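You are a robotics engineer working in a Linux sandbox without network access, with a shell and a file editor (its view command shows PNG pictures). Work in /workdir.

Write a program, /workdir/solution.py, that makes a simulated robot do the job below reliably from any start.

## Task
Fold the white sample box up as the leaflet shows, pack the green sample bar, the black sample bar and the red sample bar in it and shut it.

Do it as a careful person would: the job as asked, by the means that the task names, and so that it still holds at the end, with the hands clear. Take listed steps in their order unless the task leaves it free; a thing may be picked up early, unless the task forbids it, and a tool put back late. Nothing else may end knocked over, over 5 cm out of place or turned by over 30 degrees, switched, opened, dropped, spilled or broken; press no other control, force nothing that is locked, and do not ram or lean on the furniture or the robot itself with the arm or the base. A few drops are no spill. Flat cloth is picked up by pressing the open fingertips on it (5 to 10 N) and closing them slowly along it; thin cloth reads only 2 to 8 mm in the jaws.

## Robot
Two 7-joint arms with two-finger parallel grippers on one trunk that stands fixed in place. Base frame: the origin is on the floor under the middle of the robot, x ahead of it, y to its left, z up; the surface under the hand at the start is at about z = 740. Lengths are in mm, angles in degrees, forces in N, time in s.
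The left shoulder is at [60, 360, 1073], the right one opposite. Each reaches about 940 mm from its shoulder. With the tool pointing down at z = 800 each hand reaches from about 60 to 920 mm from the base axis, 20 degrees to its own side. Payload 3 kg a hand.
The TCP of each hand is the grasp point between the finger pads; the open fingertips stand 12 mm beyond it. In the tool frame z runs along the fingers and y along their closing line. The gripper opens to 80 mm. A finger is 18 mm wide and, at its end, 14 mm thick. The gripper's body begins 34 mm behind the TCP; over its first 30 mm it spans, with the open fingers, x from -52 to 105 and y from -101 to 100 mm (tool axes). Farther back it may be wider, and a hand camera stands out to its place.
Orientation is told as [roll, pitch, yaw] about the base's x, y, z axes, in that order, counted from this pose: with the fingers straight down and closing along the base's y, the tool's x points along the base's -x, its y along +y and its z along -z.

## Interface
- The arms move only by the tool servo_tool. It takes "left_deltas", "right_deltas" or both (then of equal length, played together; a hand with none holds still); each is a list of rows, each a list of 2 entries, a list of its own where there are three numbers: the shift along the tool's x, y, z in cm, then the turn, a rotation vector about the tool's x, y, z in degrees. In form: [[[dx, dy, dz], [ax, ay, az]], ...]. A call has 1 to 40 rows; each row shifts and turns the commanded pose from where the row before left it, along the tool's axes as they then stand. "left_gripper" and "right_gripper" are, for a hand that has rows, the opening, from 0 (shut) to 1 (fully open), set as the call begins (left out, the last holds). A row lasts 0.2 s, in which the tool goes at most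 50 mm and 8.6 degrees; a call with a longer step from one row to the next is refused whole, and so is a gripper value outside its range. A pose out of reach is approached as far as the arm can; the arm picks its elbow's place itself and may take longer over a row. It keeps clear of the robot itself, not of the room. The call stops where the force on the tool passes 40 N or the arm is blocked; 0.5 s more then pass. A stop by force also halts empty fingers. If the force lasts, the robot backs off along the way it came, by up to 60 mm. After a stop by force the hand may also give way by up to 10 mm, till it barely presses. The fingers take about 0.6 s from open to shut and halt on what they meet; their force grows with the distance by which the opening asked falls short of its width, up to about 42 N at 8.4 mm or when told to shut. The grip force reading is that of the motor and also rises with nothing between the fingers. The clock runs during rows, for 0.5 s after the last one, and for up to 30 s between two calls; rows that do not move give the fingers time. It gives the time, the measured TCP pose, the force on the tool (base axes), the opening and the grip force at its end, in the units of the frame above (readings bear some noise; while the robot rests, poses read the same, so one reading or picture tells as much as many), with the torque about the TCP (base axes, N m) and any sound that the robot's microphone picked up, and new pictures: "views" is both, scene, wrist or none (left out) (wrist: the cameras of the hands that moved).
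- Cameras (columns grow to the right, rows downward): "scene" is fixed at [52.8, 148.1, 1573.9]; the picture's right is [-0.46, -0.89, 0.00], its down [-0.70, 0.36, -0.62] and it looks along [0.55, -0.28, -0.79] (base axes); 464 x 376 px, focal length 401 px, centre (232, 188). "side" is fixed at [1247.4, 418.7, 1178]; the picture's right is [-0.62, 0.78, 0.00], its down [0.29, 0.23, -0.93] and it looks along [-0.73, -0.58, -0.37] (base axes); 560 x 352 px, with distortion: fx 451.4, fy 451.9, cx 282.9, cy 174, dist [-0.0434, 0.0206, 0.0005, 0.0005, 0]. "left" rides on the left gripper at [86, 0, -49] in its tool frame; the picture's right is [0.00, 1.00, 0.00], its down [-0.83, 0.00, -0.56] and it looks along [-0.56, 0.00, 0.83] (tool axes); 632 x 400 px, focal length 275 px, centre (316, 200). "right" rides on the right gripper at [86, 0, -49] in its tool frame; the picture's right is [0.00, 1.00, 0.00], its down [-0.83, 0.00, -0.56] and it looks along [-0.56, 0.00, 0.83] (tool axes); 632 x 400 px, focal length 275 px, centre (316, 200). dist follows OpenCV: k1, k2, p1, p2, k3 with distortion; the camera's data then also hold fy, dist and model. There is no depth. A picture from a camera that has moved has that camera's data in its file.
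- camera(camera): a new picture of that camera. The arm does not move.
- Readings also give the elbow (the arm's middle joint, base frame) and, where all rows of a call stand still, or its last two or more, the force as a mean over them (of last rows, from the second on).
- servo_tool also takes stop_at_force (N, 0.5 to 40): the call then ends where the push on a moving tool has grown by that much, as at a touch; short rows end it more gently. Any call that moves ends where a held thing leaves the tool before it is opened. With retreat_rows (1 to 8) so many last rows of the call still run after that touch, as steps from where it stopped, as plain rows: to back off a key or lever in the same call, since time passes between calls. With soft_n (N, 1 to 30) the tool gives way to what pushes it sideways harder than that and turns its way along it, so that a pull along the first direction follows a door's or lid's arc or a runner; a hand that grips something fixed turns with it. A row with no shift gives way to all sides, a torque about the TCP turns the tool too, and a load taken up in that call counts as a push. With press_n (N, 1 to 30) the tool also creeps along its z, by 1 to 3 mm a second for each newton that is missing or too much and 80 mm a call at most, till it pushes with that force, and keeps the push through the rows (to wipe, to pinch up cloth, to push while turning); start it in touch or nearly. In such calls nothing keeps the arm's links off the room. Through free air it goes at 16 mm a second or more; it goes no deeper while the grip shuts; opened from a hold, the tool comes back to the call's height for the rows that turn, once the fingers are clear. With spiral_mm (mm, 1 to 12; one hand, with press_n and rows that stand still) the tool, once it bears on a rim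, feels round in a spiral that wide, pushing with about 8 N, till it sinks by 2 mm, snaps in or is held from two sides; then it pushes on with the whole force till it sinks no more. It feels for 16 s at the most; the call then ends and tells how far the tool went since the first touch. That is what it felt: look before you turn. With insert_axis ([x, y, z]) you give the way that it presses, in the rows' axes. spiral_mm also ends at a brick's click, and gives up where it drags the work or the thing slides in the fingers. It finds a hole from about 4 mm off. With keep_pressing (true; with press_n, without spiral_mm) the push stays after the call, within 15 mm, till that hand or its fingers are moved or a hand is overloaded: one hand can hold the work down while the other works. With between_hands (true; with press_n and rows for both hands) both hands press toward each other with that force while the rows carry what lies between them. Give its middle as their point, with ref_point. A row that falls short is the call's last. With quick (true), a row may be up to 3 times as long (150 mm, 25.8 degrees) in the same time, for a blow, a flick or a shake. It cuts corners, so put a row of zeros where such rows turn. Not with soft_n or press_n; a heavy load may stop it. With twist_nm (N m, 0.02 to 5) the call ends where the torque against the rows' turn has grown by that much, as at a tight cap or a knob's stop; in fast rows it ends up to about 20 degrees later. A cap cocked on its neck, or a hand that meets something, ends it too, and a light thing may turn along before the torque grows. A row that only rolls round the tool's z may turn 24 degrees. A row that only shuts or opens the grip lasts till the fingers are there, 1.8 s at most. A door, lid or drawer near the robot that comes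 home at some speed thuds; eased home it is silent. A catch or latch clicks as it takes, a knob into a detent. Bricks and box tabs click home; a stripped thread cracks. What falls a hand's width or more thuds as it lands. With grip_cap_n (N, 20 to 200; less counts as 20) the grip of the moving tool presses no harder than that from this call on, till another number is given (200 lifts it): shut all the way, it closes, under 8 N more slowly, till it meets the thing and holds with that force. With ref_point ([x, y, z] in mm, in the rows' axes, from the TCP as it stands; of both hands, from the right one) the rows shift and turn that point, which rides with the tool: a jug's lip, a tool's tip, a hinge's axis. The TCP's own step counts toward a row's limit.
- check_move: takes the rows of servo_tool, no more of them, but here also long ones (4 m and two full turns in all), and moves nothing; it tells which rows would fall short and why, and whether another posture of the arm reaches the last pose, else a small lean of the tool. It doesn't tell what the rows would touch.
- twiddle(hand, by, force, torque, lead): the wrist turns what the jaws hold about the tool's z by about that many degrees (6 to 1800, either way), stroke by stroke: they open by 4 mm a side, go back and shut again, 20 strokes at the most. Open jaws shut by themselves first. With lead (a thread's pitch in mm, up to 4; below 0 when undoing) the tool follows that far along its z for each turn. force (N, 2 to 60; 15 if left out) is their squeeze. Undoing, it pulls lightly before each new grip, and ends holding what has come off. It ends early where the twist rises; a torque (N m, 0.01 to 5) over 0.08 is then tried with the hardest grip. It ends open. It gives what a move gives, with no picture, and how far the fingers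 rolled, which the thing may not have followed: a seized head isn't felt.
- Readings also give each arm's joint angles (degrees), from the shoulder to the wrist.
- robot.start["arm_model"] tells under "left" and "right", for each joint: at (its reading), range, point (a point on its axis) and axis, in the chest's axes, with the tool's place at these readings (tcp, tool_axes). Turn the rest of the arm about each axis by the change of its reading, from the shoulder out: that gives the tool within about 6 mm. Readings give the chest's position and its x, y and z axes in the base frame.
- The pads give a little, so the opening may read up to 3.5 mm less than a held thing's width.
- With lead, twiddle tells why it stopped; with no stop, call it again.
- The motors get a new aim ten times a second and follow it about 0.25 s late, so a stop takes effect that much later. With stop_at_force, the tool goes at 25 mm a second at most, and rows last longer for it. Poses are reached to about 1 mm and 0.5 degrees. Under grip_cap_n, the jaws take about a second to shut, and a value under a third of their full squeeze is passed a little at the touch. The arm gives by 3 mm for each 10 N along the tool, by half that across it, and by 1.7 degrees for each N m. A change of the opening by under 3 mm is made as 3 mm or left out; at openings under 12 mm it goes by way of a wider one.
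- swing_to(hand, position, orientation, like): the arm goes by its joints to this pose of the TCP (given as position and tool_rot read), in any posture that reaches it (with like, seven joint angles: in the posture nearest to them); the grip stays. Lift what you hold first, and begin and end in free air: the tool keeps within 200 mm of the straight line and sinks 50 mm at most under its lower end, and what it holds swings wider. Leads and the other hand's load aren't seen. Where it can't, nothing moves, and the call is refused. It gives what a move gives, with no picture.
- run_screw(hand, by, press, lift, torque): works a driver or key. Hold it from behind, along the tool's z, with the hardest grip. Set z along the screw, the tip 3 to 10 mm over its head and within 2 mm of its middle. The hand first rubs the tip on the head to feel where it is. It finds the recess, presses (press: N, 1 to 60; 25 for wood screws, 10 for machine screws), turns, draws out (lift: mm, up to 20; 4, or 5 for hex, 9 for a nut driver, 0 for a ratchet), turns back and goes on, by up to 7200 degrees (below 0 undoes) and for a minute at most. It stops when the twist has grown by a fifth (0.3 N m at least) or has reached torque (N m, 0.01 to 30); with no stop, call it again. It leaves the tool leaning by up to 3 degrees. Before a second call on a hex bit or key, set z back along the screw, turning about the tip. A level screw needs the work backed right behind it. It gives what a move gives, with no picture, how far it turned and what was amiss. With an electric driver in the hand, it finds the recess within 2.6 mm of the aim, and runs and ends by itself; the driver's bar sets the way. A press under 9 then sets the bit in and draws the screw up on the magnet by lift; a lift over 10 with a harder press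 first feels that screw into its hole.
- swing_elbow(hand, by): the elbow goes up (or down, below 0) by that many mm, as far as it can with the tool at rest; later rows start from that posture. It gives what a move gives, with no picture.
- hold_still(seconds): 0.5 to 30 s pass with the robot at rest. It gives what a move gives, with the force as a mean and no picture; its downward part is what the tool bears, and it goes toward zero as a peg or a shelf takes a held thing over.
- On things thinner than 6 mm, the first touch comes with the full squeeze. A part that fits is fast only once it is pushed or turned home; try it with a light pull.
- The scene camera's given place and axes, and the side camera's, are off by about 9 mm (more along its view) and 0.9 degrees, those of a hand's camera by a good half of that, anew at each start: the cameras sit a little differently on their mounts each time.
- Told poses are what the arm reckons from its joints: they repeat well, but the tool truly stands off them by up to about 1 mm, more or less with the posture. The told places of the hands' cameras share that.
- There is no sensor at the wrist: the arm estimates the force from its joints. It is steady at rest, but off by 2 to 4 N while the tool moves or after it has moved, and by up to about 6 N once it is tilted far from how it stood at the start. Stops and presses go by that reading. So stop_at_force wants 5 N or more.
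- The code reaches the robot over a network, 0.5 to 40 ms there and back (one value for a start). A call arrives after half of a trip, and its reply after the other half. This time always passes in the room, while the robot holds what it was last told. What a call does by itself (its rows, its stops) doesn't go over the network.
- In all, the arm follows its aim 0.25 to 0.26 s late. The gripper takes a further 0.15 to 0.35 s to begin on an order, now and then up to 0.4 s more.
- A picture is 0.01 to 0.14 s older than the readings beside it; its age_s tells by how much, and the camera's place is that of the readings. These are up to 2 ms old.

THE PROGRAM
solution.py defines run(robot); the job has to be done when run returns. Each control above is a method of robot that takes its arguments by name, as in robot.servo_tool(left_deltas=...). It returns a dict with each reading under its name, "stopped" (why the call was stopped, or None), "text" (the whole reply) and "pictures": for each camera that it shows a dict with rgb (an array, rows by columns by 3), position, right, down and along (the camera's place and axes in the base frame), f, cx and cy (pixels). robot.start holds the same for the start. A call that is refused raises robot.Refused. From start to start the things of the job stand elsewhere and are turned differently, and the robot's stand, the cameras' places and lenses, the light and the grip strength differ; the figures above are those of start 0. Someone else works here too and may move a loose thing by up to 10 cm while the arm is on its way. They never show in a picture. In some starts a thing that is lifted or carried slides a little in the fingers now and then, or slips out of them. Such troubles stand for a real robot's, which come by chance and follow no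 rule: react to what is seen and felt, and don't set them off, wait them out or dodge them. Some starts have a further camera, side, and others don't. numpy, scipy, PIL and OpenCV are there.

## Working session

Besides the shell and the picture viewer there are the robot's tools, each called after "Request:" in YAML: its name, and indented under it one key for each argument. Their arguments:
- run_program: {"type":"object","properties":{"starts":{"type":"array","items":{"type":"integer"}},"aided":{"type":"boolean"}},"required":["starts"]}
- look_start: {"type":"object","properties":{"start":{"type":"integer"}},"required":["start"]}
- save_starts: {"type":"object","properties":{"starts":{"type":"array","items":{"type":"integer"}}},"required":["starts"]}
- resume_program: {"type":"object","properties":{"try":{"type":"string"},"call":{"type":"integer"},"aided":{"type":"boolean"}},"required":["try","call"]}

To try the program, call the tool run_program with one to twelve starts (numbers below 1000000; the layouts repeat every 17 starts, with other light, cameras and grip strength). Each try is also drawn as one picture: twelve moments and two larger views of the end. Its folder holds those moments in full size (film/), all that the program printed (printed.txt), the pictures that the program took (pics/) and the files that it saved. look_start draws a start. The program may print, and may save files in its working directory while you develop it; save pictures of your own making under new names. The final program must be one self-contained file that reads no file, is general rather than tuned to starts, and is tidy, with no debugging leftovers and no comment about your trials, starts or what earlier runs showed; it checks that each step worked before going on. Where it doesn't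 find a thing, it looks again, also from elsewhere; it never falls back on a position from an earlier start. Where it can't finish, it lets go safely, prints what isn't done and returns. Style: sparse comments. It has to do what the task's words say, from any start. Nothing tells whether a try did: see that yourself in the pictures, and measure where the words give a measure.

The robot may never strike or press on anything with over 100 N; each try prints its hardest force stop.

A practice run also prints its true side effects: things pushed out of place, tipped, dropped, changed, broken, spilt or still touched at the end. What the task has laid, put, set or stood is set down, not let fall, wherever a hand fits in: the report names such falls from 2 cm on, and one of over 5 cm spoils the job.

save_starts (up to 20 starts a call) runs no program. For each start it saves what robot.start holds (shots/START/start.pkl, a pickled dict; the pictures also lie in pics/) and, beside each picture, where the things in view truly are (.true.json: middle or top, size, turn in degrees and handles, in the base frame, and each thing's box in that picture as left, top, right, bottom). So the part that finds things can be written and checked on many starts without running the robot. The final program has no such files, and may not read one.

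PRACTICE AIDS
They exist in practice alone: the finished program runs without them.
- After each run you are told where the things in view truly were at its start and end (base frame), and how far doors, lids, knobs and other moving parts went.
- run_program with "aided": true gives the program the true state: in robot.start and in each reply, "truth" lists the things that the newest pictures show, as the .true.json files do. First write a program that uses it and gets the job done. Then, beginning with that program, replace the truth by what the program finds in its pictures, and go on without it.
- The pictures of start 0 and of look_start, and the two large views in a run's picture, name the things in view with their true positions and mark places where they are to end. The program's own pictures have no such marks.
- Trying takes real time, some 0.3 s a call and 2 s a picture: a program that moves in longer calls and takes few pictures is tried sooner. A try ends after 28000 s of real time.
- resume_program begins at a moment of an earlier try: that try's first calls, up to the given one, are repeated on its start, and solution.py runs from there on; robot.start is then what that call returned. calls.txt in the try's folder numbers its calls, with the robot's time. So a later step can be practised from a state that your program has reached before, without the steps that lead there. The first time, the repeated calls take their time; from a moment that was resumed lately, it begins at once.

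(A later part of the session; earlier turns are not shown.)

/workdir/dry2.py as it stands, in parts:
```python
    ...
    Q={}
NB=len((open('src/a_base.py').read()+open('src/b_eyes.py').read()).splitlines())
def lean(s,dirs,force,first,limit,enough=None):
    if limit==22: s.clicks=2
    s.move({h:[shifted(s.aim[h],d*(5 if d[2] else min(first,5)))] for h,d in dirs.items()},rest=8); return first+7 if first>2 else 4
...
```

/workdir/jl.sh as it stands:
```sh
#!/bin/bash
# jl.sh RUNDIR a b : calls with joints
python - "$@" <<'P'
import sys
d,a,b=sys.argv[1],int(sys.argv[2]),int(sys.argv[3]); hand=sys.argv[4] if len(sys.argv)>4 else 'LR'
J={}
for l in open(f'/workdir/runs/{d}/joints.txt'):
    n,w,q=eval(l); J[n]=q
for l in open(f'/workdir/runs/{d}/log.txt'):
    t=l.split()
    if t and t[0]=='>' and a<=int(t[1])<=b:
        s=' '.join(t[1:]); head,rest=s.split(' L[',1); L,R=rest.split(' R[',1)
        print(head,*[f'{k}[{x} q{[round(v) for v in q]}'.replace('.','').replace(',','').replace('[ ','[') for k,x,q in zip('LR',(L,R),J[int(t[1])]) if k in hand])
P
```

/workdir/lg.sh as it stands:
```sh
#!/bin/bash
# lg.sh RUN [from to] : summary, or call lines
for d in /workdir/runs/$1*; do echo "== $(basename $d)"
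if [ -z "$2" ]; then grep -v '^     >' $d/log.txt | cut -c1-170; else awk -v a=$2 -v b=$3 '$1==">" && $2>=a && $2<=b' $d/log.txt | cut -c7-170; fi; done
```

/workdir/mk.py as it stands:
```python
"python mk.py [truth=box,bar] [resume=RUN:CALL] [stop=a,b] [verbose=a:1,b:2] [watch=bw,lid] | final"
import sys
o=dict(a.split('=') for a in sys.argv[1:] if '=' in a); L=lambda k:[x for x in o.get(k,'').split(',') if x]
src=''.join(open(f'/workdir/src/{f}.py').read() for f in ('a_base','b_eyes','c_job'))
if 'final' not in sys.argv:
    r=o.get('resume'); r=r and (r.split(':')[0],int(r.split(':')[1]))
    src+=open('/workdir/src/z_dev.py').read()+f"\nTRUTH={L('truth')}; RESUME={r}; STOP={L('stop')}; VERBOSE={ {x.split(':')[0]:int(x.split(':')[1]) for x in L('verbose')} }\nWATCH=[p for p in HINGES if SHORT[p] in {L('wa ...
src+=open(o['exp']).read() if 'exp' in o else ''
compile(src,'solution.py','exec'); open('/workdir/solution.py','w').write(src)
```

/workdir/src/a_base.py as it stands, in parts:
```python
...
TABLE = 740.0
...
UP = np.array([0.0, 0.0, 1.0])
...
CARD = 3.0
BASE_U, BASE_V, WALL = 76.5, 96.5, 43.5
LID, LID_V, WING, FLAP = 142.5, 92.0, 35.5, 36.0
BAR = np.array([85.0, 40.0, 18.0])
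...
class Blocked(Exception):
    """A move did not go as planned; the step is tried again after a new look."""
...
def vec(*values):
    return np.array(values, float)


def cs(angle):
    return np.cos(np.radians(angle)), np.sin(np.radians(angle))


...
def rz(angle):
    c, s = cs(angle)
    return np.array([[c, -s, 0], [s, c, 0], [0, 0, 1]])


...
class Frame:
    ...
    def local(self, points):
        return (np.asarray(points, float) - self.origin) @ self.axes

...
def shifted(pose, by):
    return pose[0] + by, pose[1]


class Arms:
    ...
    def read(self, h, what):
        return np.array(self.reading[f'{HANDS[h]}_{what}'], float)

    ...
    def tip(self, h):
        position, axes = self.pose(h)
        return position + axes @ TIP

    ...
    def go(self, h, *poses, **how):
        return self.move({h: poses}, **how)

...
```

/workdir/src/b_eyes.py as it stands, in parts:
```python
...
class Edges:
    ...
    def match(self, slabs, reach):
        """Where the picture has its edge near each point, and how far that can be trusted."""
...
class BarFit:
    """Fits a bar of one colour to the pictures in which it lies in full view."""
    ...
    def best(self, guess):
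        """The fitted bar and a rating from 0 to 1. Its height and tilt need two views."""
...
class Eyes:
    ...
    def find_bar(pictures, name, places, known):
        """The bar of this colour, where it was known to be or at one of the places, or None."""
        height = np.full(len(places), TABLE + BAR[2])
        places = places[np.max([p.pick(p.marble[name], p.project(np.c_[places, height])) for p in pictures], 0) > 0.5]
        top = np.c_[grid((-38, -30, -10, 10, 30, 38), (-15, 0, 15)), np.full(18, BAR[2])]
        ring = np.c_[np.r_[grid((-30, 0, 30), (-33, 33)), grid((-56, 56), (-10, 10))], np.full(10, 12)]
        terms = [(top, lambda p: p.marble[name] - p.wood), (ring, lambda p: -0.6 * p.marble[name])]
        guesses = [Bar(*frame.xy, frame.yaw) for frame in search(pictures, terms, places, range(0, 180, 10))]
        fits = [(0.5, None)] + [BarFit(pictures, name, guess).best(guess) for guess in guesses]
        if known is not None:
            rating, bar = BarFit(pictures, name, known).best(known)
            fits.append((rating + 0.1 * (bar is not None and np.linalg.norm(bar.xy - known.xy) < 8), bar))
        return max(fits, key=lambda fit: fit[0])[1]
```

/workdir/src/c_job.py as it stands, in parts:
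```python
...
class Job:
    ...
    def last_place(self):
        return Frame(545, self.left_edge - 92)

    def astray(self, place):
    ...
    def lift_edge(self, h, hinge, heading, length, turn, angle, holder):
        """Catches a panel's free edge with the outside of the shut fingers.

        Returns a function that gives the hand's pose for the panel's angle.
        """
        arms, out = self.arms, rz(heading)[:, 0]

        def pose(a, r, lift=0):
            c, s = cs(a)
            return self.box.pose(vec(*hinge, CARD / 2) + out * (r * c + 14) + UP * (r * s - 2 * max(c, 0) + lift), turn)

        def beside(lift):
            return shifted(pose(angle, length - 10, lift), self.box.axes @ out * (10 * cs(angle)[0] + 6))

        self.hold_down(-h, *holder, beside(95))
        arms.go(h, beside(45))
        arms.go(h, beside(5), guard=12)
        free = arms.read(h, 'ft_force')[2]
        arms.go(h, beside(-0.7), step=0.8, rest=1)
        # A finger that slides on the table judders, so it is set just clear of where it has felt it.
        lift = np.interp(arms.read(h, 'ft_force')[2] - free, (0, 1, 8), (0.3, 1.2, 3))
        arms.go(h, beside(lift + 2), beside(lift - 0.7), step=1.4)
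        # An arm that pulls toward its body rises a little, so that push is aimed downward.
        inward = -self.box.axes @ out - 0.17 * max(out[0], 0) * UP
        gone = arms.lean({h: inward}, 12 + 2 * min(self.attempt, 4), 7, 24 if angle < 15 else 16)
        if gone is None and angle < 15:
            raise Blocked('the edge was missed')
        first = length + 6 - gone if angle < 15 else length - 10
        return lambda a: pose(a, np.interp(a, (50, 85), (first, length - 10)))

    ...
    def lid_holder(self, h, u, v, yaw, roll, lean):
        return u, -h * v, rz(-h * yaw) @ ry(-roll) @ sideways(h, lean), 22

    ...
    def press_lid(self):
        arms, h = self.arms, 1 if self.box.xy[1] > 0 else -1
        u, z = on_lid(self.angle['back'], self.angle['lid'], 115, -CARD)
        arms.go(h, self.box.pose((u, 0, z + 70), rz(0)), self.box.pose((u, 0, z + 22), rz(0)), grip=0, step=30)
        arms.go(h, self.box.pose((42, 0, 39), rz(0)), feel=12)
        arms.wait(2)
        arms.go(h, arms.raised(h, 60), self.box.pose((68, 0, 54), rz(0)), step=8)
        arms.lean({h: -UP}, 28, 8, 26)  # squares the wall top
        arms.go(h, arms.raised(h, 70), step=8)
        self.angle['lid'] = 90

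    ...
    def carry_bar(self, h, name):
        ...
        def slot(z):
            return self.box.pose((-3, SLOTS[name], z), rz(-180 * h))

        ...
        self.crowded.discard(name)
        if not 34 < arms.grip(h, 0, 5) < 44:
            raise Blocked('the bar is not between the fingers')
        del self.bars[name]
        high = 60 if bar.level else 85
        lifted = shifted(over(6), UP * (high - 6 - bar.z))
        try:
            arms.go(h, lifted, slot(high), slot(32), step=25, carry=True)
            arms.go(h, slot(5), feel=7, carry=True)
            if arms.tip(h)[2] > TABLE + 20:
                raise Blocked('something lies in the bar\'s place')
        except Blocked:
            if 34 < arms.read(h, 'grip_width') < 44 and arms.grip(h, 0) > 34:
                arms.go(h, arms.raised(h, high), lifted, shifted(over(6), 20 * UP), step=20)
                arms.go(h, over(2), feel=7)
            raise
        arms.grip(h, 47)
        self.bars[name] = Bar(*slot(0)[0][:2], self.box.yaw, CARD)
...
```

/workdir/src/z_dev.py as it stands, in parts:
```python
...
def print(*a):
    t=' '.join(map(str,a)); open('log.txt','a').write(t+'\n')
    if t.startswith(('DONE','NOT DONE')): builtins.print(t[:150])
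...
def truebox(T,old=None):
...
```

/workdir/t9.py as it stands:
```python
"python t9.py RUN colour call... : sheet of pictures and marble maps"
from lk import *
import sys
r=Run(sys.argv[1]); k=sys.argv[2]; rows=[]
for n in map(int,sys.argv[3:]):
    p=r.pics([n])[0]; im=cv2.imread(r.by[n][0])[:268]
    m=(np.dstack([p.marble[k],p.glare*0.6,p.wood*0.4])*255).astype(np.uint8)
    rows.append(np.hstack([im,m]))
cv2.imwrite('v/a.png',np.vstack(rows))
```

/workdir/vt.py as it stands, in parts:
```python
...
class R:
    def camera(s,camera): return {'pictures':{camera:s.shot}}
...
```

```bash
cd /workdir && ./lg.sh 067_start33 285 304 | cut -c1-110;  ./lg.sh 067_start33 394 410 | cut -c1-110; ./jl.sh 067_start33 230 236; ./lg.sh 067_start25 219 240 | grep -A22 hold_down | cut -c1-110 | tail -14;  ./lg.sh 067_start35 219 244 | grep -E "lift_edge|flap" | cut -c1-110 | tail -12
```

```text
== 067_start33
 285 hold_down L[-171. 67. 105.] F[ 3. -1. -1.] g0 R[-320. -16. 99.] F[0. 2. 2.] g0
 286 hold_down L[-170. 42. 14.] F[3. 1. 0.] g0 R[-319. -16. 99.] F[0. 2. 1.] g0
 287 hold_down L[-170. 42. 8.] F[1. 1. 4.] g0 R[-319. -16. 99.] F[0. 2. 1.] g0
 288 hold_down L[-170. 42. 8.] F[-0. 0. 8.] g0 R[-319. -16. 99.] F[0. 2. 1.] g0
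 289 hold_down L[-170. 42. 7.] F[-3. 0. 17.] g0 R[-319. -16. 99.] F[0. 2. 1.] g0
 290 hold_down L[-170. 42. 7.] F[-5. 1. 26.] g0 R[-319. -16. 99.] F[0. 2. 1.] g0
 291 lift_edge L[-170. 42. 7.] F[-5. 0. 26.] g0 R[-319. -16. 50.] F[1. 2. 2.] g0
 292 lift_edge L[-170. 42. 7.] F[-5. 1. 26.] g0 R[-319. -15. 10.] F[-0. 2. 1.] g0
 293 lift_edge L[-170. 42. 7.] F[-5. 1. 26.] g0 R[-319. -16. 4.] F[0. 1. 1.] g0
 294 lift_edge L[-170. 42. 7.] F[-5. 1. 26.] g0 R[-320. -16. 4.] F[-0. 1. 1.] g0
 295 lift_edge L[-170. 42. 7.] F[-5. 1. 26.] g0 R[-313. -16. 5.] F[2. 1. 0.] g0
 296 lift_edge L[-170. 42. 7.] F[-5. 1. 26.] g0 R[-311. -16. 5.] F[-1. -0. 2.] g0
 297 lift_edge L[-170. 42. 6.] F[-4. 2. 25.] g0 R[-310. -16. 5.] F[-5. -2. 2.] g0
 298 lift_edge L[-168. 42. 6.] F[-1. 1. 24.] g0 R[-308. -17. 5.] F[-9. -1. 3.] g0
 299 lift_edge L[-166. 42. 6.] F[ 4. 4. 23.] g0 R[-306. -17. 4.] F[-13. -2. 2.] g0
 300 lift_edge L[-165. 43. 6.] F[ 6. 5. 22.] g0 R[-304. -17. 4.] F[-14. -3. 2.] g0
 301 lift_edge L[-165. 43. 6.] F[ 7. 5. 22.] g0 R[-304. -17. 4.] F[-15. -4. 3.] g0
 302 lift_edge L[-164. 43. 6.] F[ 8. 5. 21.] g0 R[-303. -18. 4.] F[-14. -4. 1.] g0
 303 let_go L[-165. 62. 43.] F[ 1. -1. 0.] g0 R[-297. -16. 4.] F[-1. 1. 1.] g0
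 304 let_go L[-165. 63. 200.] F[2. 1. 0.] g0 R[-296. -16. 4.] F[0. 2. 0.] g0
== 067_start33
 394 hold_down L[-169. 42. 8.] F[-0. 2. 5.] g0 R[-317. -13. 99.] F[ 1. 2. -0.] g0
 395 hold_down L[-169. 42. 7.] F[-1. 2. 13.] g0 R[-317. -13. 99.] F[ 1. 2. -0.] g0
 396 hold_down L[-169. 42. 6.] F[-3. 3. 22.] g0 R[-317. -13. 99.] F[ 2. 2. -0.] g0
 397 hold_down L[-169. 42. 6.] F[-4. 3. 26.] g0 R[-317. -13. 99.] F[ 1. 2. -0.] g0
 398 lift_edge L[-169. 42. 6.] F[-4. 2. 26.] g0 R[-317. -13. 49.] F[2. 2. 2.] g0
 399 lift_edge L[-169. 42. 6.] F[-3. 3. 25.] g0 R[-316. -13. 9.] F[1. 1. 1.] g0
 400 lift_edge L[-169. 42. 6.] F[-4. 3. 26.] g0 R[-317. -13. 4.] F[ 2. -0. 2.] g0
 401 lift_edge L[-169. 42. 6.] F[-3. 3. 25.] g0 R[-316. -13. 4.] F[1. 1. 1.] g0
 402 lift_edge L[-169. 42. 6.] F[-3. 3. 26.] g0 R[-310. -13. 4.] F[-2. -1. 2.] g0
 403 lift_edge L[-169. 42. 6.] F[-2. 2. 25.] g0 R[-309. -13. 4.] F[-5. 1. 1.] g0
 404 lift_edge L[-166. 43. 6.] F[ 3. 1. 23.] g0 R[-307. -14. 3.] F[-10. 0. 3.] g0
 405 lift_edge L[-165. 43. 6.] F[ 5. 2. 21.] g0 R[-305. -14. 3.] F[-12. -1. 3.] g0
 406 lift_edge L[-164. 44. 6.] F[ 8. 3. 21.] g0 R[-304. -15. 3.] F[-13. -2. 2.] g0
 407 lift_edge L[-163. 44. 6.] F[10. 4. 21.] g0 R[-302. -15. 3.] F[-15. -3. 3.] g0
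 408 lift_edge L[-163. 44. 6.] F[11. 4. 20.] g0 R[-301. -15. 3.] F[-15. -3. 3.] g0
 409 lift_edge L[-162. 44. 7.] F[13. 4. 21.] g0 R[-300. -15. 3.] F[-16. -4. 4.] g0
 410 let_go L[-164. 63. 43.] F[ 1. 1. -1.] g0 R[-292. -13. 4.] F[0. 3. 2.] g0
230 lift_edge L[-172 43 6] F[-5 2 21] g0 q[37 24 -1 142 78 24 -177] R[-311 -16 2] F[-1 4 2] g0 q[58 25 3 144 -6 11 -25]
231 lift_edge L[-171 43 6] F[-3 1 19] g0 q[37 24 -1 141 78 24 -177] R[-310 -17 2] F[-5 3 3] g0 q[58 25 3 144 -6 11 -25]
232 lift_edge L[-169 43 6] F[1 2 18] g0 q[37 24 -1 141 78 23 -177] R[-308 -17 2] F[-8 1 6] g0 q[58 25 3 144 -6 11 -25]
233 lift_edge L[-169 43 6] F[3 2 16] g0 q[37 24 -1 141 78 23 -177] R[-307 -17 2] F[-10 -2 6] g0 q[57 25 3 144 -6 11 -26]
234 lift_edge L[-168 43 7] F[5 3 17] g0 q[37 24 -1 141 78 23 -177] R[-306 -17 2] F[-11 -2 7] g0 q[57 25 3 144 -6 12 -26]
235 lift_edge L[-168 43 7] F[6 3 18] g0 q[37 24 -1 141 78 23 -177] R[-306 -17 2] F[-11 -2 7] g0 q[57 25 3 144 -6 12 -26]
236 lift_edge L[-167 44 6] F[7 3 18] g0 q[37 24 -1 141 78 23 -177] R[-305 -17 2] F[-12 -2 7] g0 q[57 25 3 144 -6 12 -26]
 233 hold_down L[-204. 146. 94.] F[-0. 1. 1.] g0 R[-167. -68. 105.] F[-0. 1. -1.] g0
 234 hold_down L[-204. 147. 94.] F[0. 1. 1.] g0 R[-167. -44. 14.] F[-1. 1. -0.] g0
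 235 hold_down L[-204. 147. 94.] F[0. 1. 1.] g0 R[-167. -43. 8.] F[-1. 1. 2.] g0
 236 hold_down L[-204. 147. 94.] F[0. 1. 1.] g0 R[-167. -43. 7.] F[-2. -2. 8.] g0
 237 hold_down L[-204. 147. 94.] F[0. 1. 1.] g0 R[-167. -43. 6.] F[-5. -4. 16.] g0
 238 hold_down L[-204. 147. 94.] F[0. 1. 1.] g0 R[-167. -43. 6.] F[-6. -5. 19.] g0
 239 lift_edge L[-205. 146. 45.] F[2. 2. 1.] g0 R[-166. -43. 6.] F[-8. -4. 23.] g0
 240 lift_edge L[-204. 147. 5.] F[1. 1. 3.] g0 R[-166. -43. 6.] F[-6. -5. 20.] g0
 223 lift_edge L[-320. 17. 1.] F[1. 1. 3.] g0 R[-169. -41. 6.] F[-4. 1. 24.] g0
 224 lift_edge L[-320. 16. 1.] F[0. 0. 0.] g0 R[-169. -41. 6.] F[-4. 1. 24.] g0
 225 lift_edge L[-313. 17. 1.] F[-0. 0. 1.] g0 R[-169. -41. 6.] F[-4. 1. 24.] g0
 226 lift_edge L[-312. 16. 2.] F[-3. -1. 2.] g0 R[-169. -41. 6.] F[-4. 1. 24.] g0
 227 lift_edge L[-310. 17. 2.] F[-6. 0. 2.] g0 R[-168. -41. 6.] F[-3. 1. 24.] g0
 228 lift_edge L[-309. 17. 2.] F[-10. 3. 3.] g0 R[-167. -42. 6.] F[-2. 1. 23.] g0
 229 lift_edge L[-308. 17. 2.] F[-10. 3. 3.] g0 R[-167. -42. 6.] F[-1. 1. 23.] g0
 230 lift_edge L[-307. 17. 2.] F[-12. 4. 4.] g0 R[-166. -42. 6.] F[ 1. 1. 22.] g0
 231 fold_flap L[-264. 17. 18.] F[-7. 0. 2.] g0 R[-164. -42. 6.] F[ 5. 2. 20.] g0
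 232 fold_flap L[-241. 16. 6.] F[-3. -1. 3.] g0 R[-165. -42. 6.] F[ 4. 2. 20.] g0
 233 fold_flap L[-241. 16. 6.] F[-3. -1. 3.] g0 R[-165. -42. 6.] F[ 4. 2. 20.] g0
 234 fold_flap L[-271. 16. 96.] F[ 1. 1. -0.] g0 R[-165. -42. 6.] F[ 4. 0. 20.] g0
```

```bash
cd /workdir && cat > src/x_flap.py <<'E'
def experiment(job,spy):
    arms=job.arms
    def st():
        T={t['name']:t for t in spy.r.camera(camera='scene')['truth']}; spy.n+=1
        b=truebox(T); f=T.get('white sample box lid flap',{}); l=T.get('white sample box lid',{})
        return f"lf={f.get('now')} lid={l.get('now')} box{job.box.local(b.origin)[:2].round(1).tolist()},{b.yaw-job.box.yaw:.1f} tip{job.box.local(arms.tip(h)).round(1).tolist()} F{arms.read(h,'ft_force')} H{arms.read(-h,'ft_force')}"
    h=-1; job.attempt=1; job.doing='x'
    hinge=vec(-BASE_U - WALL - LID, 15 * h, CARD / 2)
    pose = job.lift_edge(h, hinge[:2], 180, FLAP, rz(-90 * h), 0, job.lid_holder(-h, -170, -42, 47, 13, 21))
    print(0,st())
    for a in range(5,61,5):
        arms.go(h,pose(a)); print(a,st())
E
python mk.py resume=067_start33:219 exp=src/x_flap.py
```

```text
(no output)
```

Request:
resume_program:
  try: "067_start33"
  call: 219
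  aided: true

```text
start 33: the program ran to its end; ended at 527 s after 41 calls; force stops 0; side effects: carton lid is still touched; carton flap is still touched; picture: runs/068_start33/film.png
truly, at the start (base frame, mm): white sample box middle [564.0, -153.0, 741.0], turned 74.0 degrees; green sample bar middle [813.0, 100.0, 749.0], turned -174.0 degrees; white sample box inside top [562.0, -153.0, 743.0], turned 74.0 degrees; black sample bar middle [791.0, -93.0, 749.0], turned -171.0 degrees; red sample bar middle [770.0, -251.0, 749.0], turned -24.0 degrees; sample box leaflet middle [617.0, -417.0, 873.0], turned 179.0 degrees; white sample box left side middle [532.0, -267.0, 741.0], turned to 0.0 degrees (shut 90.0, open 0.0); white sample box left back ear middle [438.0, -240.0, 741.0], turned to 0.0 degrees (shut 90.0, open 0.0); white sample box left front ear middle [628.0, -294.0, 741.0], turned to -0.0 degrees (shut 90.0, open 0.0); white sample box back wall middle [469.0, -127.0, 741.0], turned to -0.0 degrees (shut 90.0, open 0.0); white sample box left lid wing middle [348.0, -205.0, 741.0], turned to 0.0 degrees (shut 90.0, open 0.0); white sample box front wall middle [658.0, -180.0, 741.0], turned to -0.0 degrees (shut 90.0, open 0.0); white sample box wall top middle [682.0, -187.0, 741.0], turned to -0.0 degrees (shut 90.0, open 0.0); white sample box right side middle [596.0, -40.0, 741.0], turned to 0.0 degrees (shut 90.0, open 0.0); white sample box lid middle [380.0, -101.0, 741.0], turned to 0.0 degrees (shut 90.0, open 0.0); white sample box inner wall middle [706.0, -193.0, 741.0], turned to 0.0 degrees (shut 90.0, open 0.0)
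truly, at the end (base frame, mm): white sample box middle [585.0, 61.0, 742.0], turned 92.0 degrees; green sample bar middle [813.0, 100.0, 749.0], turned -174.0 degrees; white sample box inside top [583.0, 61.0, 743.0], turned 92.0 degrees; black sample bar middle [791.0, -93.0, 749.0], turned -171.0 degrees; red sample bar middle [770.0, -251.0, 749.0], turned -24.0 degrees; white sample box lid flap middle [309.0, 50.0, 753.0], turned to 42.5 degrees (shut 90.0, open 0.0); white sample box lid middle [393.0, 53.0, 741.0], turned to 0.0 degrees (shut 90.0, open 0.0); white sample box right lid wing middle [386.0, 161.0, 742.0], turned to 0.1 degrees (shut 90.0, open 0.0); white sample box back wall middle [486.0, 57.0, 741.0], turned to -0.0 degrees (shut 90.0, open 0.0); white sample box right back ear middle [509.0, 130.0, 763.0], turned to 91.9 degrees (shut 90.0, open 0.0); white sample box left lid wing middle [395.0, -55.0, 742.0], turned to 0.1 degrees (shut 90.0, open 0.0); white sample box left back ear middle [514.0, -15.0, 763.0], turned to 89.2 degrees (shut 90.0, open 0.0); white sample box right side middle [581.0, 158.0, 763.0], turned to 88.6 degrees (shut 90.0, open 0.0); white sample box left side middle [588.0, -36.0, 763.0], turned to 88.7 degrees (shut 90.0, open 0.0); white sample box inner wall middle [654.0, 63.0, 765.0], turned to 99.2 degrees (shut 90.0, open 0.0); white sample box right front ear middle [655.0, 133.0, 764.0], turned to 89.5 degrees (shut 90.0, open 0.0)
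truly, parts that move: white sample box left side turns from 90 (shut) to 0 (open) degrees: 0 at the start, 0 to 133.3 on the way, 88.7 at the end; white sample box left back ear turns from 90 (shut) to 0 (open) degrees: 0 at the start, 0 to 152.3 on the way, 89.2 at the end; white sample box left front ear turns from 90 (shut) to 0 (open) degrees: -0 at the start, -0 to 139 on the way, 89.5 at the end; white sample box back wall turns from 90 (shut) to 0 (open) degrees: -0 at the start, -0.2 to 0.2 on the way, -0 at the end; white sample box left lid wing turns from 90 (shut) to 0 (open) degrees: 0 at the start, 0 to 0.1 on the way, 0.1 at the end; white sample box front wall turns from 90 (shut) to 0 (open) degrees: -0 at the start, -0.8 to 90.8 on the way, 89.4 at the end; white sample box wall top turns from 90 (shut) to 0 (open) degrees: -0 at the start, -0 to 95 on the way, 79.7 at the end; white sample box right side turns from 90 (shut) to 0 (open) degrees: 0 at the start, -0.7 to 132.5 on the way, 88.6 at the end
DONE 527
```

```bash
cd /workdir && ./lg.sh 068
```

```text
== 068_start33
0 lf=0.0 lid=0.0 box[2.7, 1.1],0.6 tip[-307.3, -17.0, 0.8] F[-11.  -4.   4.] H[ 1.  2. 20.]
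5 lf=1.3 lid=0.0 box[3.8, 2.1],0.6 tip[-306.7, -17.2, 1.5] F[-10.  -2.   0.] H[ 1.  2. 20.]
10 lf=4.5 lid=0.0 box[3.8, 2.1],0.6 tip[-306.5, -17.5, 3.4] F[-8. -2. -0.] H[ 1.  3. 20.]
15 lf=7.0 lid=0.0 box[3.8, 2.1],0.6 tip[-305.6, -17.5, 4.9] F[-8. -2.  0.] H[ 1.  2. 20.]
20 lf=11.4 lid=0.0 box[3.8, 2.1],0.8 tip[-304.9, -17.9, 7.8] F[-8. -4. -1.] H[ 2.  2. 20.]
25 lf=13.5 lid=0.0 box[4.8, 3.1],0.9 tip[-304.3, -17.9, 9.1] F[-8. -5. -2.] H[ 2.  2. 20.]
30 lf=17.0 lid=0.0 box[4.8, 3.1],0.9 tip[-304.0, -18.0, 10.9] F[-8. -5. -1.] H[ 2.  2. 20.]
35 lf=20.7 lid=0.0 box[4.8, 3.1],1.2 tip[-302.7, -18.1, 13.0] F[-9. -5. -1.] H[ 4.  2. 19.]
40 lf=24.5 lid=0.0 box[4.8, 3.1],1.2 tip[-301.7, -18.1, 15.4] F[-9. -5.  1.] H[ 4.  2. 19.]
45 lf=28.5 lid=0.0 box[4.8, 4.1],1.1 tip[-300.1, -18.0, 17.6] F[-11.  -3.   1.] H[ 5.  3. 19.]
50 lf=33.8 lid=0.0 box[4.8, 4.1],1.1 tip[-298.5, -18.1, 19.9] F[-14.  -4.   2.] H[ 5.  3. 19.]
55 lf=38.4 lid=0.0 box[4.8, 4.1],1.1 tip[-296.8, -18.0, 22.3] F[-13.  -2.   4.] H[ 5.  3. 19.]
60 lf=42.5 lid=0.0 box[5.8, 4.1],1.1 tip[-294.9, -18.0, 24.0] F[-14.  -3.   6.] H[ 5.  3. 19.]
DONE 527
```

```bash
cd /workdir && ls runs/067_start33; grep -E "^ *23[5-7]\b" runs/067_start33/calls.txt | cut -c1-400
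```

```text
calls.txt
film
film.png
joints.txt
log.txt
looks.pkl
pics
printed.txt
shots.pkl
solution.py
235 519.1 s servo_tool
236 520.2 s servo_tool
237 528.7 s servo_tool
```

```bash
cd /workdir && cat > le.py <<'E'
import sys,glob,re,collections
S=collections.defaultdict(list)
for d in sorted(sum([glob.glob(f'runs/{r}_*') for r in sys.argv[1:]],[])):
    rows=[]
    for l in open(d+'/log.txt'):
        m=re.match(r'\s+> (\d+) lift_edge L\[(.*?)\] F\[(.*?)\] g\d+ R\[(.*?)\] F\[(.*?)\]',l)
        if m: rows.append([[float(x) for x in m[k].split()] for k in range(2,6)])
        m=re.match(r'\d+ \d+s (.*?) (\d+) \((.*?)\)(.*)',l)
        if m and rows:
            k=0 if rows[0][0][2]>30 else 2; z=[int(r[k][2]) for r in rows]
            if len(z)>4 and m[2]=='1':
                got=re.findall(r'(?:s[+-]|w[+-]|lf|fw)=(\d+)',m[4]); ok=got and int(got[0])>38
                S[m[1][-5:]+'LR'[k//2]].append(f"{z[2]}{z[3]}{z[-1]}".replace('-','m')+('' if ok else '!'))
            rows=[]
for k,v in S.items(): print(k,' '.join(sorted(v)))
E
python le.py 063 064 065 067
```

```text
 sideL 000 000 000 000 000 000! 00m1 m100 m100 m100 m100! m10m1 m10m1 m10m1 m10m1 m10m1 m1m10 m1m10 m1m1m1 m1m1m1 m1m1m1 m1m1m2 m1m1m2 m1m1m2 m1m1m2 m2m1m2
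 sideR 000 001 010 010 011 011 011 011 011 011 011 011 011 011 011 011 011! 101 111 111 111 111 111 122 222 m1m10
 wallL 000 000 000 000 000 000! 001 010 010 010 010 010 010 010 011 011 011 011 011 011 011 020 021 111 111 111
 flapL 001 001 011 011 011 011 011 011 011 011 011 011 112 112! 121 m100 m1m1m1
 wingL 000 000 000 000 000 00m1 010 010 010 122! m100 m100 m100! m10m1 m10m1 m10m1 m10m1! m1m1m1 m1m1m2 m1m1m2 m1m1m2 m1m1m2 m1m1m2 m20m2
 wingR 000 000 001 010 011 011 011 011 011 011 011 011 011 011 011 012 021 022 022 023! 111 111 122 222
 flapR 001 011 021 022! m100 m10m1 m2m1m1
```

```bash
cd /workdir; ./lg.sh 067_start39 337 359 | cut -c1-110; ./lg.sh 067_start44 436 444 | cut -c1-110;  ./lg.sh 067_start44 | grep -E "black|lid" | cut -c1-100; python t9.py 067_start44 black 352 353 356
```

```text
== 067_start39
 338 slide_bar L[-47. 136. 280.] F[-1. -1. 1.] g46 R[ -53. -134. 279.] F[-0. 3. 0.] g0
 339 hover L[-25. 251. 330.] F[-1. -1. 1.] g46 R[ 234. -131. 129.] F[ 0. 3. -0.] g0
 341 slide_bar L[-25. 251. 330.] F[-1. -2. 1.] g46 R[ 275. -119. 51.] F[2. 1. 1.] g0
 342 slide_bar L[-26. 251. 330.] F[-1. -2. 1.] g46 R[ 275. -118. 29.] F[ 1. 3. -1.] g0
 345 slide_bar L[-25. 251. 330.] F[-1. -1. 1.] g46 R[ 275. -118. 21.] F[1. 4. 1.] g10
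 346 slide_bar L[-26. 251. 330.] F[-1. -1. 1.] g46 R[ 236. -138. 19.] F[3. 5. 5.] g0
 347 view L[-47. 136. 280.] F[-1. 0. 1.] g46 R[ -53. -135. 279.] F[0. 3. 0.] g0
 350 carry_bar L[-47. 136. 280.] F[-1. -0. 1.] g46 R[ -53. -135. 279.] F[-0. 3. 1.] g54
 351 hover L[-25. 251. 330.] F[ 0. -0. 0.] g46 R[ 236. -137. 109.] F[1. 2. 1.] g54
 353 carry_bar L[-25. 251. 330.] F[-0. -0. 0.] g46 R[ 239. -138. 55.] F[1. 2. 3.] g54
 354 carry_bar L[-25. 251. 330.] F[-0. -0. 0.] g46 R[ 238. -138. 5.] F[2. 2. 2.] g54
 355 carry_bar L[-25. 251. 330.] F[-0. -0. 0.] g46 R[ 238. -138. 6.] F[1. 2. 3.] g40
 356 carry_bar L[-25. 251. 330.] F[-1. -1. 0.] g46 R[ -4. -41. 32.] F[1. 3. 1.] g40
 359 carry_bar L[-25. 251. 330.] F[-1. -1. 0.] g46 R[ -4. -41. 8.] F[-2. 3. 1.] g40
== 067_start44
 436 view L[ 49. 135. 379.] F[-1. -1. 3.] g0 R[ 52. -133. 380.] F[-0. 0. -1.] g0
 439 pinch_front L[73. -0. 58.] F[-0. -1. 4.] g34 R[ 43. -132. 380.] F[-1. -0. -1.] g0
 440 pinch_front L[74. -0. 40.] F[1. 1. 5.] g34 R[ 43. -132. 380.] F[-0. 0. 0.] g0
 441 let_go L[74. 0. 40.] F[ 2. -1. 2.] g44 R[ 43. -132. 380.] F[-0. 0. 0.] g0
 442 let_go L[73. 0. 89.] F[-1. -1. 2.] g44 R[ 43. -132. 380.] F[-0. 1. -0.] g0
 443 let_go L[ 72. 0. 200.] F[ 1. -0. 2.] g44 R[ 43. -132. 380.] F[-0. 1. 0.] g0
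 444 view L[-54. 135. 278.] F[-1. -1. 2.] g44 R[ -48. -136. 280.] F[-1. 0. 1.] g0
353 787s the black bar 1 (546,11,-0)   
   bar error 353 black [105.  97.   0. -76.] [794.0, -168.0, 749.0] 0
   bar error 356 black None [794.0, -168.0, 749.0] 0
   bar error 358 black None [794.0, -168.0, 749.0] 0
packing the black bar: the bar is no longer there
367 808s the black bar 2 (546,11,-0)   
373 822s the black bar 3 (546,11,-0)   
387 849s the black bar 4 (546,11,-0)   
438 953s the lid 1 (554,10,-1) bw=87 lid=77 w+=87 w-=87 ERR lf-22 box[ 4. -1. -0.] 
shutting the lid: stopped in row 1 (left hand): the force on the tool changed by as much as was aske
449 976s the lid 1 (554,10,-1) lid=93 ERR lf-22 w+-10 w--9 box[ 3. -1. -1.] 
```

View /workdir/v/a.png

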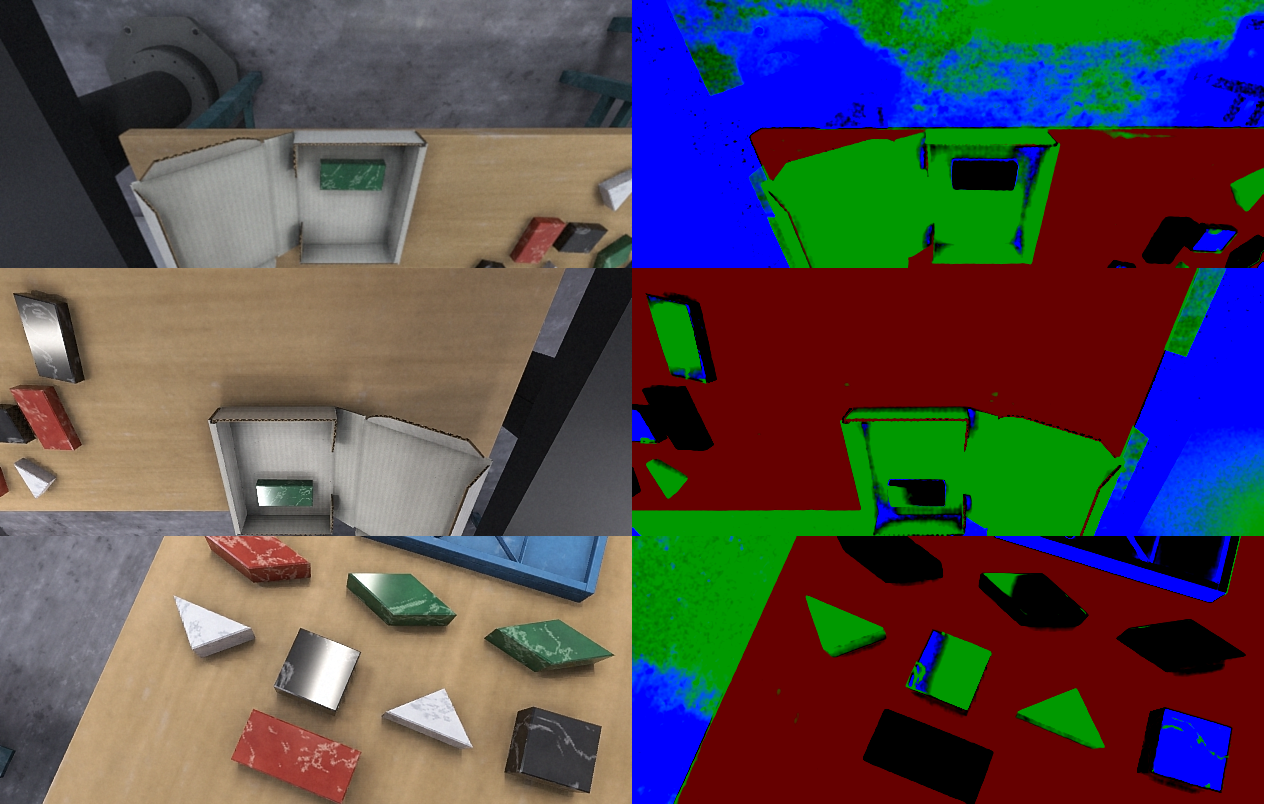

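```bash
cd /workdir && python - <<'E'
p='src/c_job.py'; s=open(p).read()
def rep(a,b):
    global s
    assert s.count(a)==1,(s.count(a),a); s=s.replace(a,b)
rep('''        def beside(lift):
            return shifted(pose(angle, length - 10, lift), self.box.axes @ out * (10 * cs(angle)[0] + 6))
''','''        def beside(lift):
            c, s = cs(angle)
            return shifted(pose(angle, length - 10, lift - min((length - 10) * s, 5)), self.box.axes @ out * (10 * c + 6))
''')
rep('''        lift = np.interp(arms.read(h, 'ft_force')[2] - free, (0, 1, 8), (0.3, 1.2, 3))
        arms.go(h, beside(lift + 2), beside(lift - 0.7), step=1.4)
        # An arm that pulls toward its body rises a little, so that push is aimed downward.
        inward = -self.box.axes @ out - 0.17 * max(out[0], 0) * UP
        gone = arms.lean({h: inward}, 12 + 2 * min(self.attempt, 4), 7, 24 if angle < 15 else 16)
        if gone is None and angle < 15:
            raise Blocked('the edge was missed')
        first = length + 6 - gone if angle < 15 else length - 10
''','''        floor, lift = arms.tip(h)[2], np.interp(arms.read(h, 'ft_force')[2] - free, (0, 1, 8), (0.3, 1.2, 3))
        # An arm that pulls toward its body rises a little, so that push is aimed downward.
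        inward = -self.box.axes @ out - 0.17 * max(out[0], 0) * UP
        arms.go(h, beside(lift + 2), beside(lift - 0.7), shifted(beside(lift - 0.7), 4 * inward), step=1.4, rest=1)
        high = arms.tip(h)[2] - floor - 0.3
        if high > 0.4:
            arms.go(h, shifted(arms.aim[h], -high * UP), step=0.8, rest=1)
        gone = arms.lean({h: inward}, 12 + 2 * min(self.attempt, 2), 3, 24 if angle < 15 else 12)
        if gone is None and angle < 15:
            raise Blocked('the edge was missed')
        first = length + 2 - gone if angle < 15 else length - 10
''')
rep('''        return Frame(545, self.left_edge - 92)
''','''        return Frame(545, self.left_edge - 92) if self.angle['lid'] < 50 else self.box
''')
rep("self.box.pose((68, 0, 54), rz(0))","self.box.pose((70, 0, 54), rz(0))")
rep('''            arms.go(h, slot(5), feel=7, carry=True)
''','''            if not arms.go(h, slot(15), feel=7, carry=True):
                arms.go(h, slot(5), step=1.2, feel=7, carry=True)
''')
open(p,'w').write(s)
p='src/b_eyes.py'; s=open(p).read()
rep('''        height = np.full(len(places), TABLE + BAR[2])
''','''        fits = [(0.5, None)]
        if known is not None:
            rating, bar = BarFit(pictures, name, known).best(known)
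            unmoved = bar is not None and np.linalg.norm(bar.xy - known.xy) < 8
            if unmoved and rating > 0.5:
                return bar
            fits.append((rating + 0.1 * unmoved, bar))
        height = np.full(len(places), TABLE + BAR[2])
''')
rep('''        fits = [(0.5, None)] + [BarFit(pictures, name, guess).best(guess) for guess in guesses]
        if known is not None:
            rating, bar = BarFit(pictures, name, known).best(known)
            fits.append((rating + 0.1 * (bar is not None and np.linalg.norm(bar.xy - known.xy) < 8), bar))
''','''        fits += [BarFit(pictures, name, guess).best(guess) for guess in guesses]
''')
open(p,'w').write(s)
E
cat t5.py; cat vt.py | head -30
```

```text
"find_bar on saved pictures: python t5.py runs"
import os; os.environ['OMP_NUM_THREADS']='1'; os.environ['OPENBLAS_NUM_THREADS']='1'
from lk import *
import sys; cv2.setNumThreads(1)
from multiprocessing import Pool
def one(name):
    r=Run(name); E=r.E; out=[]; stat={1:[],2:[]}; left=r.looks[0]['state']['left_edge']; rat=[]; t0=time.time()
    S=r.shots[6:]; i=0; box={n:l for l in r.looks for n,_ in l['shots']}; prevT={}
    while i<len(S):
        two=i+1<len(S) and S[i+1][0]==S[i][0]+1; g=S[i:i+1+two]; i+=1+two; n,h,doing,T=g[-1]; prevT.update(T)
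        if two and n in box and 'bar' not in doing: continue
        P=r.pics([x[0] for x in g])
        for k in SLOTS:
            if not two and k not in doing: continue
            tb=prevT.get(k+' sample bar')
            if tb is None: continue
            tb=Bar(*tb['centre'][:2],tb['yaw']+90,tb['centre'][2]-749); Eyes.fits=[]
            b=E.find_bar(P,k,grid(range(350,1050,6),range(-560,left,6)),None) if two else E.find_bar(P,k,tb.xy+3+grid(around(0,120,5),around(0,120,5)),Bar(*tb.values+[3,-3,3,0,0,0]))
            vis=len(BarFit(P,k,tb).views); R_=sorted([round(float(f[0]),2) for f in E.fits])[::-1]
            if b is None:
                if vis: out.append(f'{n} {k} MISSED views{vis} {R_} at {tb.values[:4]}')
                elif R_: rat.append((1,R_[0]))
                continue
            e=np.r_[b.xy-tb.xy,b.z-tb.z*(tb.z>4),wrap(b.yaw-tb.yaw,180)]
            if np.abs(e).max()>3.5 or not b.level: out.append(f'{n} {k} views{vis} {e} {b.values[4:]} {R_} at {tb.values[:4]}')
            else: stat[len(P)].append(e); rat.append((R_[0],max([f[0] for f in E.fits if f[1] and np.linalg.norm(f[1].xy-b.xy)>30],default=0)))
    rat=np.array(rat)
    return f'== {name} '+' '.join(f'{np.mean(v,0)}+-{np.std(v,0)}' for v in stat.values() if v)+f' min true {rat[:,0].min():.2f} max false {rat[:,1].max():.2f} {time.time()-t0:.0f}s\n'+'\n'.join(out[:int(os.environ.get("N",6))])+f' ({len(out)})'
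if __name__=='__main__':
    with Pool(2) as p: print('\n'.join(p.map(one,sys.argv[1:],1)))
import pickle,time,numpy as np,cv2
from tools import sheet
G={}; exec(''.join(open(f'/workdir/src/{f}.py').read() for f in ('a_base','b_eyes','c_job')),G); globals().update({k:v for k,v in G.items() if k[0]!='_'})
np.set_printoptions(precision=1,suppress=True,linewidth=200)
class R:
    def camera(s,camera): return {'pictures':{camera:s.shot}}
def pics(E,shots):
    out=[]
    for c in shots: E.robot.shot=c; p=E.picture(c['hand']); p.rgb=c['rgb']; out.append(p)
    return out
def overlay(p,slabs,k=2,rim=None,im=None):
    im=cv2.resize(p.rgb[:290],None,fx=k,fy=k,interpolation=cv2.INTER_CUBIC) if im is None else im; e=Edges(p,slabs,rim or BLANK_RIM)
    for q,c in zip(e.pixels(slabs),e.cut): cv2.circle(im,tuple(np.rint((q+.5)*k-.5).astype(int)),1,(255,0,0) if c else (0,0,255),-1)
    return im
SHORT={'front':'fw','top':'wt','inner':'iw','back':'bw','lid':'lid','flap':'lf'}
for s_,c_ in ((1,'+'),(-1,'-')): SHORT.update({('side',s_):'s'+c_,('wing',s_):'w'+c_,('ear',s_,1):'fe'+c_,('ear',s_,-1):'be'+c_})
NAMES={'front':'front wall','top':'wall top','inner':'inner wall','back':'back wall','lid':'lid','flap':'lid flap'}
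for s_,n in ((1,'right'),(-1,'left')): NAMES.update({('side',s_):n+' side',('wing',s_):n+' lid wing',('ear',s_,1):n+' front ear',('ear',s_,-1):n+' back ear'})
def truebox(T):
    "box frame from the pivots/centres of the truth"
    b=T['white sample box']; c=np.array(b['centre'][:2]); d=[]
    for a,z in (('right side','left side'),('right front ear','left front ear'),('right back ear','left back ear')):
        a,z=(T.get('white sample box '+k) for k in (a,z))
        if a and z and abs(a['now']-z['now'])<20: d.append(np.array(a['pivot'][:2])-z['pivot'][:2])
    yaw=bearing(np.sum(d,0))-90 if d else b['yaw']-90
    return Frame(*c,np.clip(yaw,b['yaw']-90.5,b['yaw']-89.5))
```

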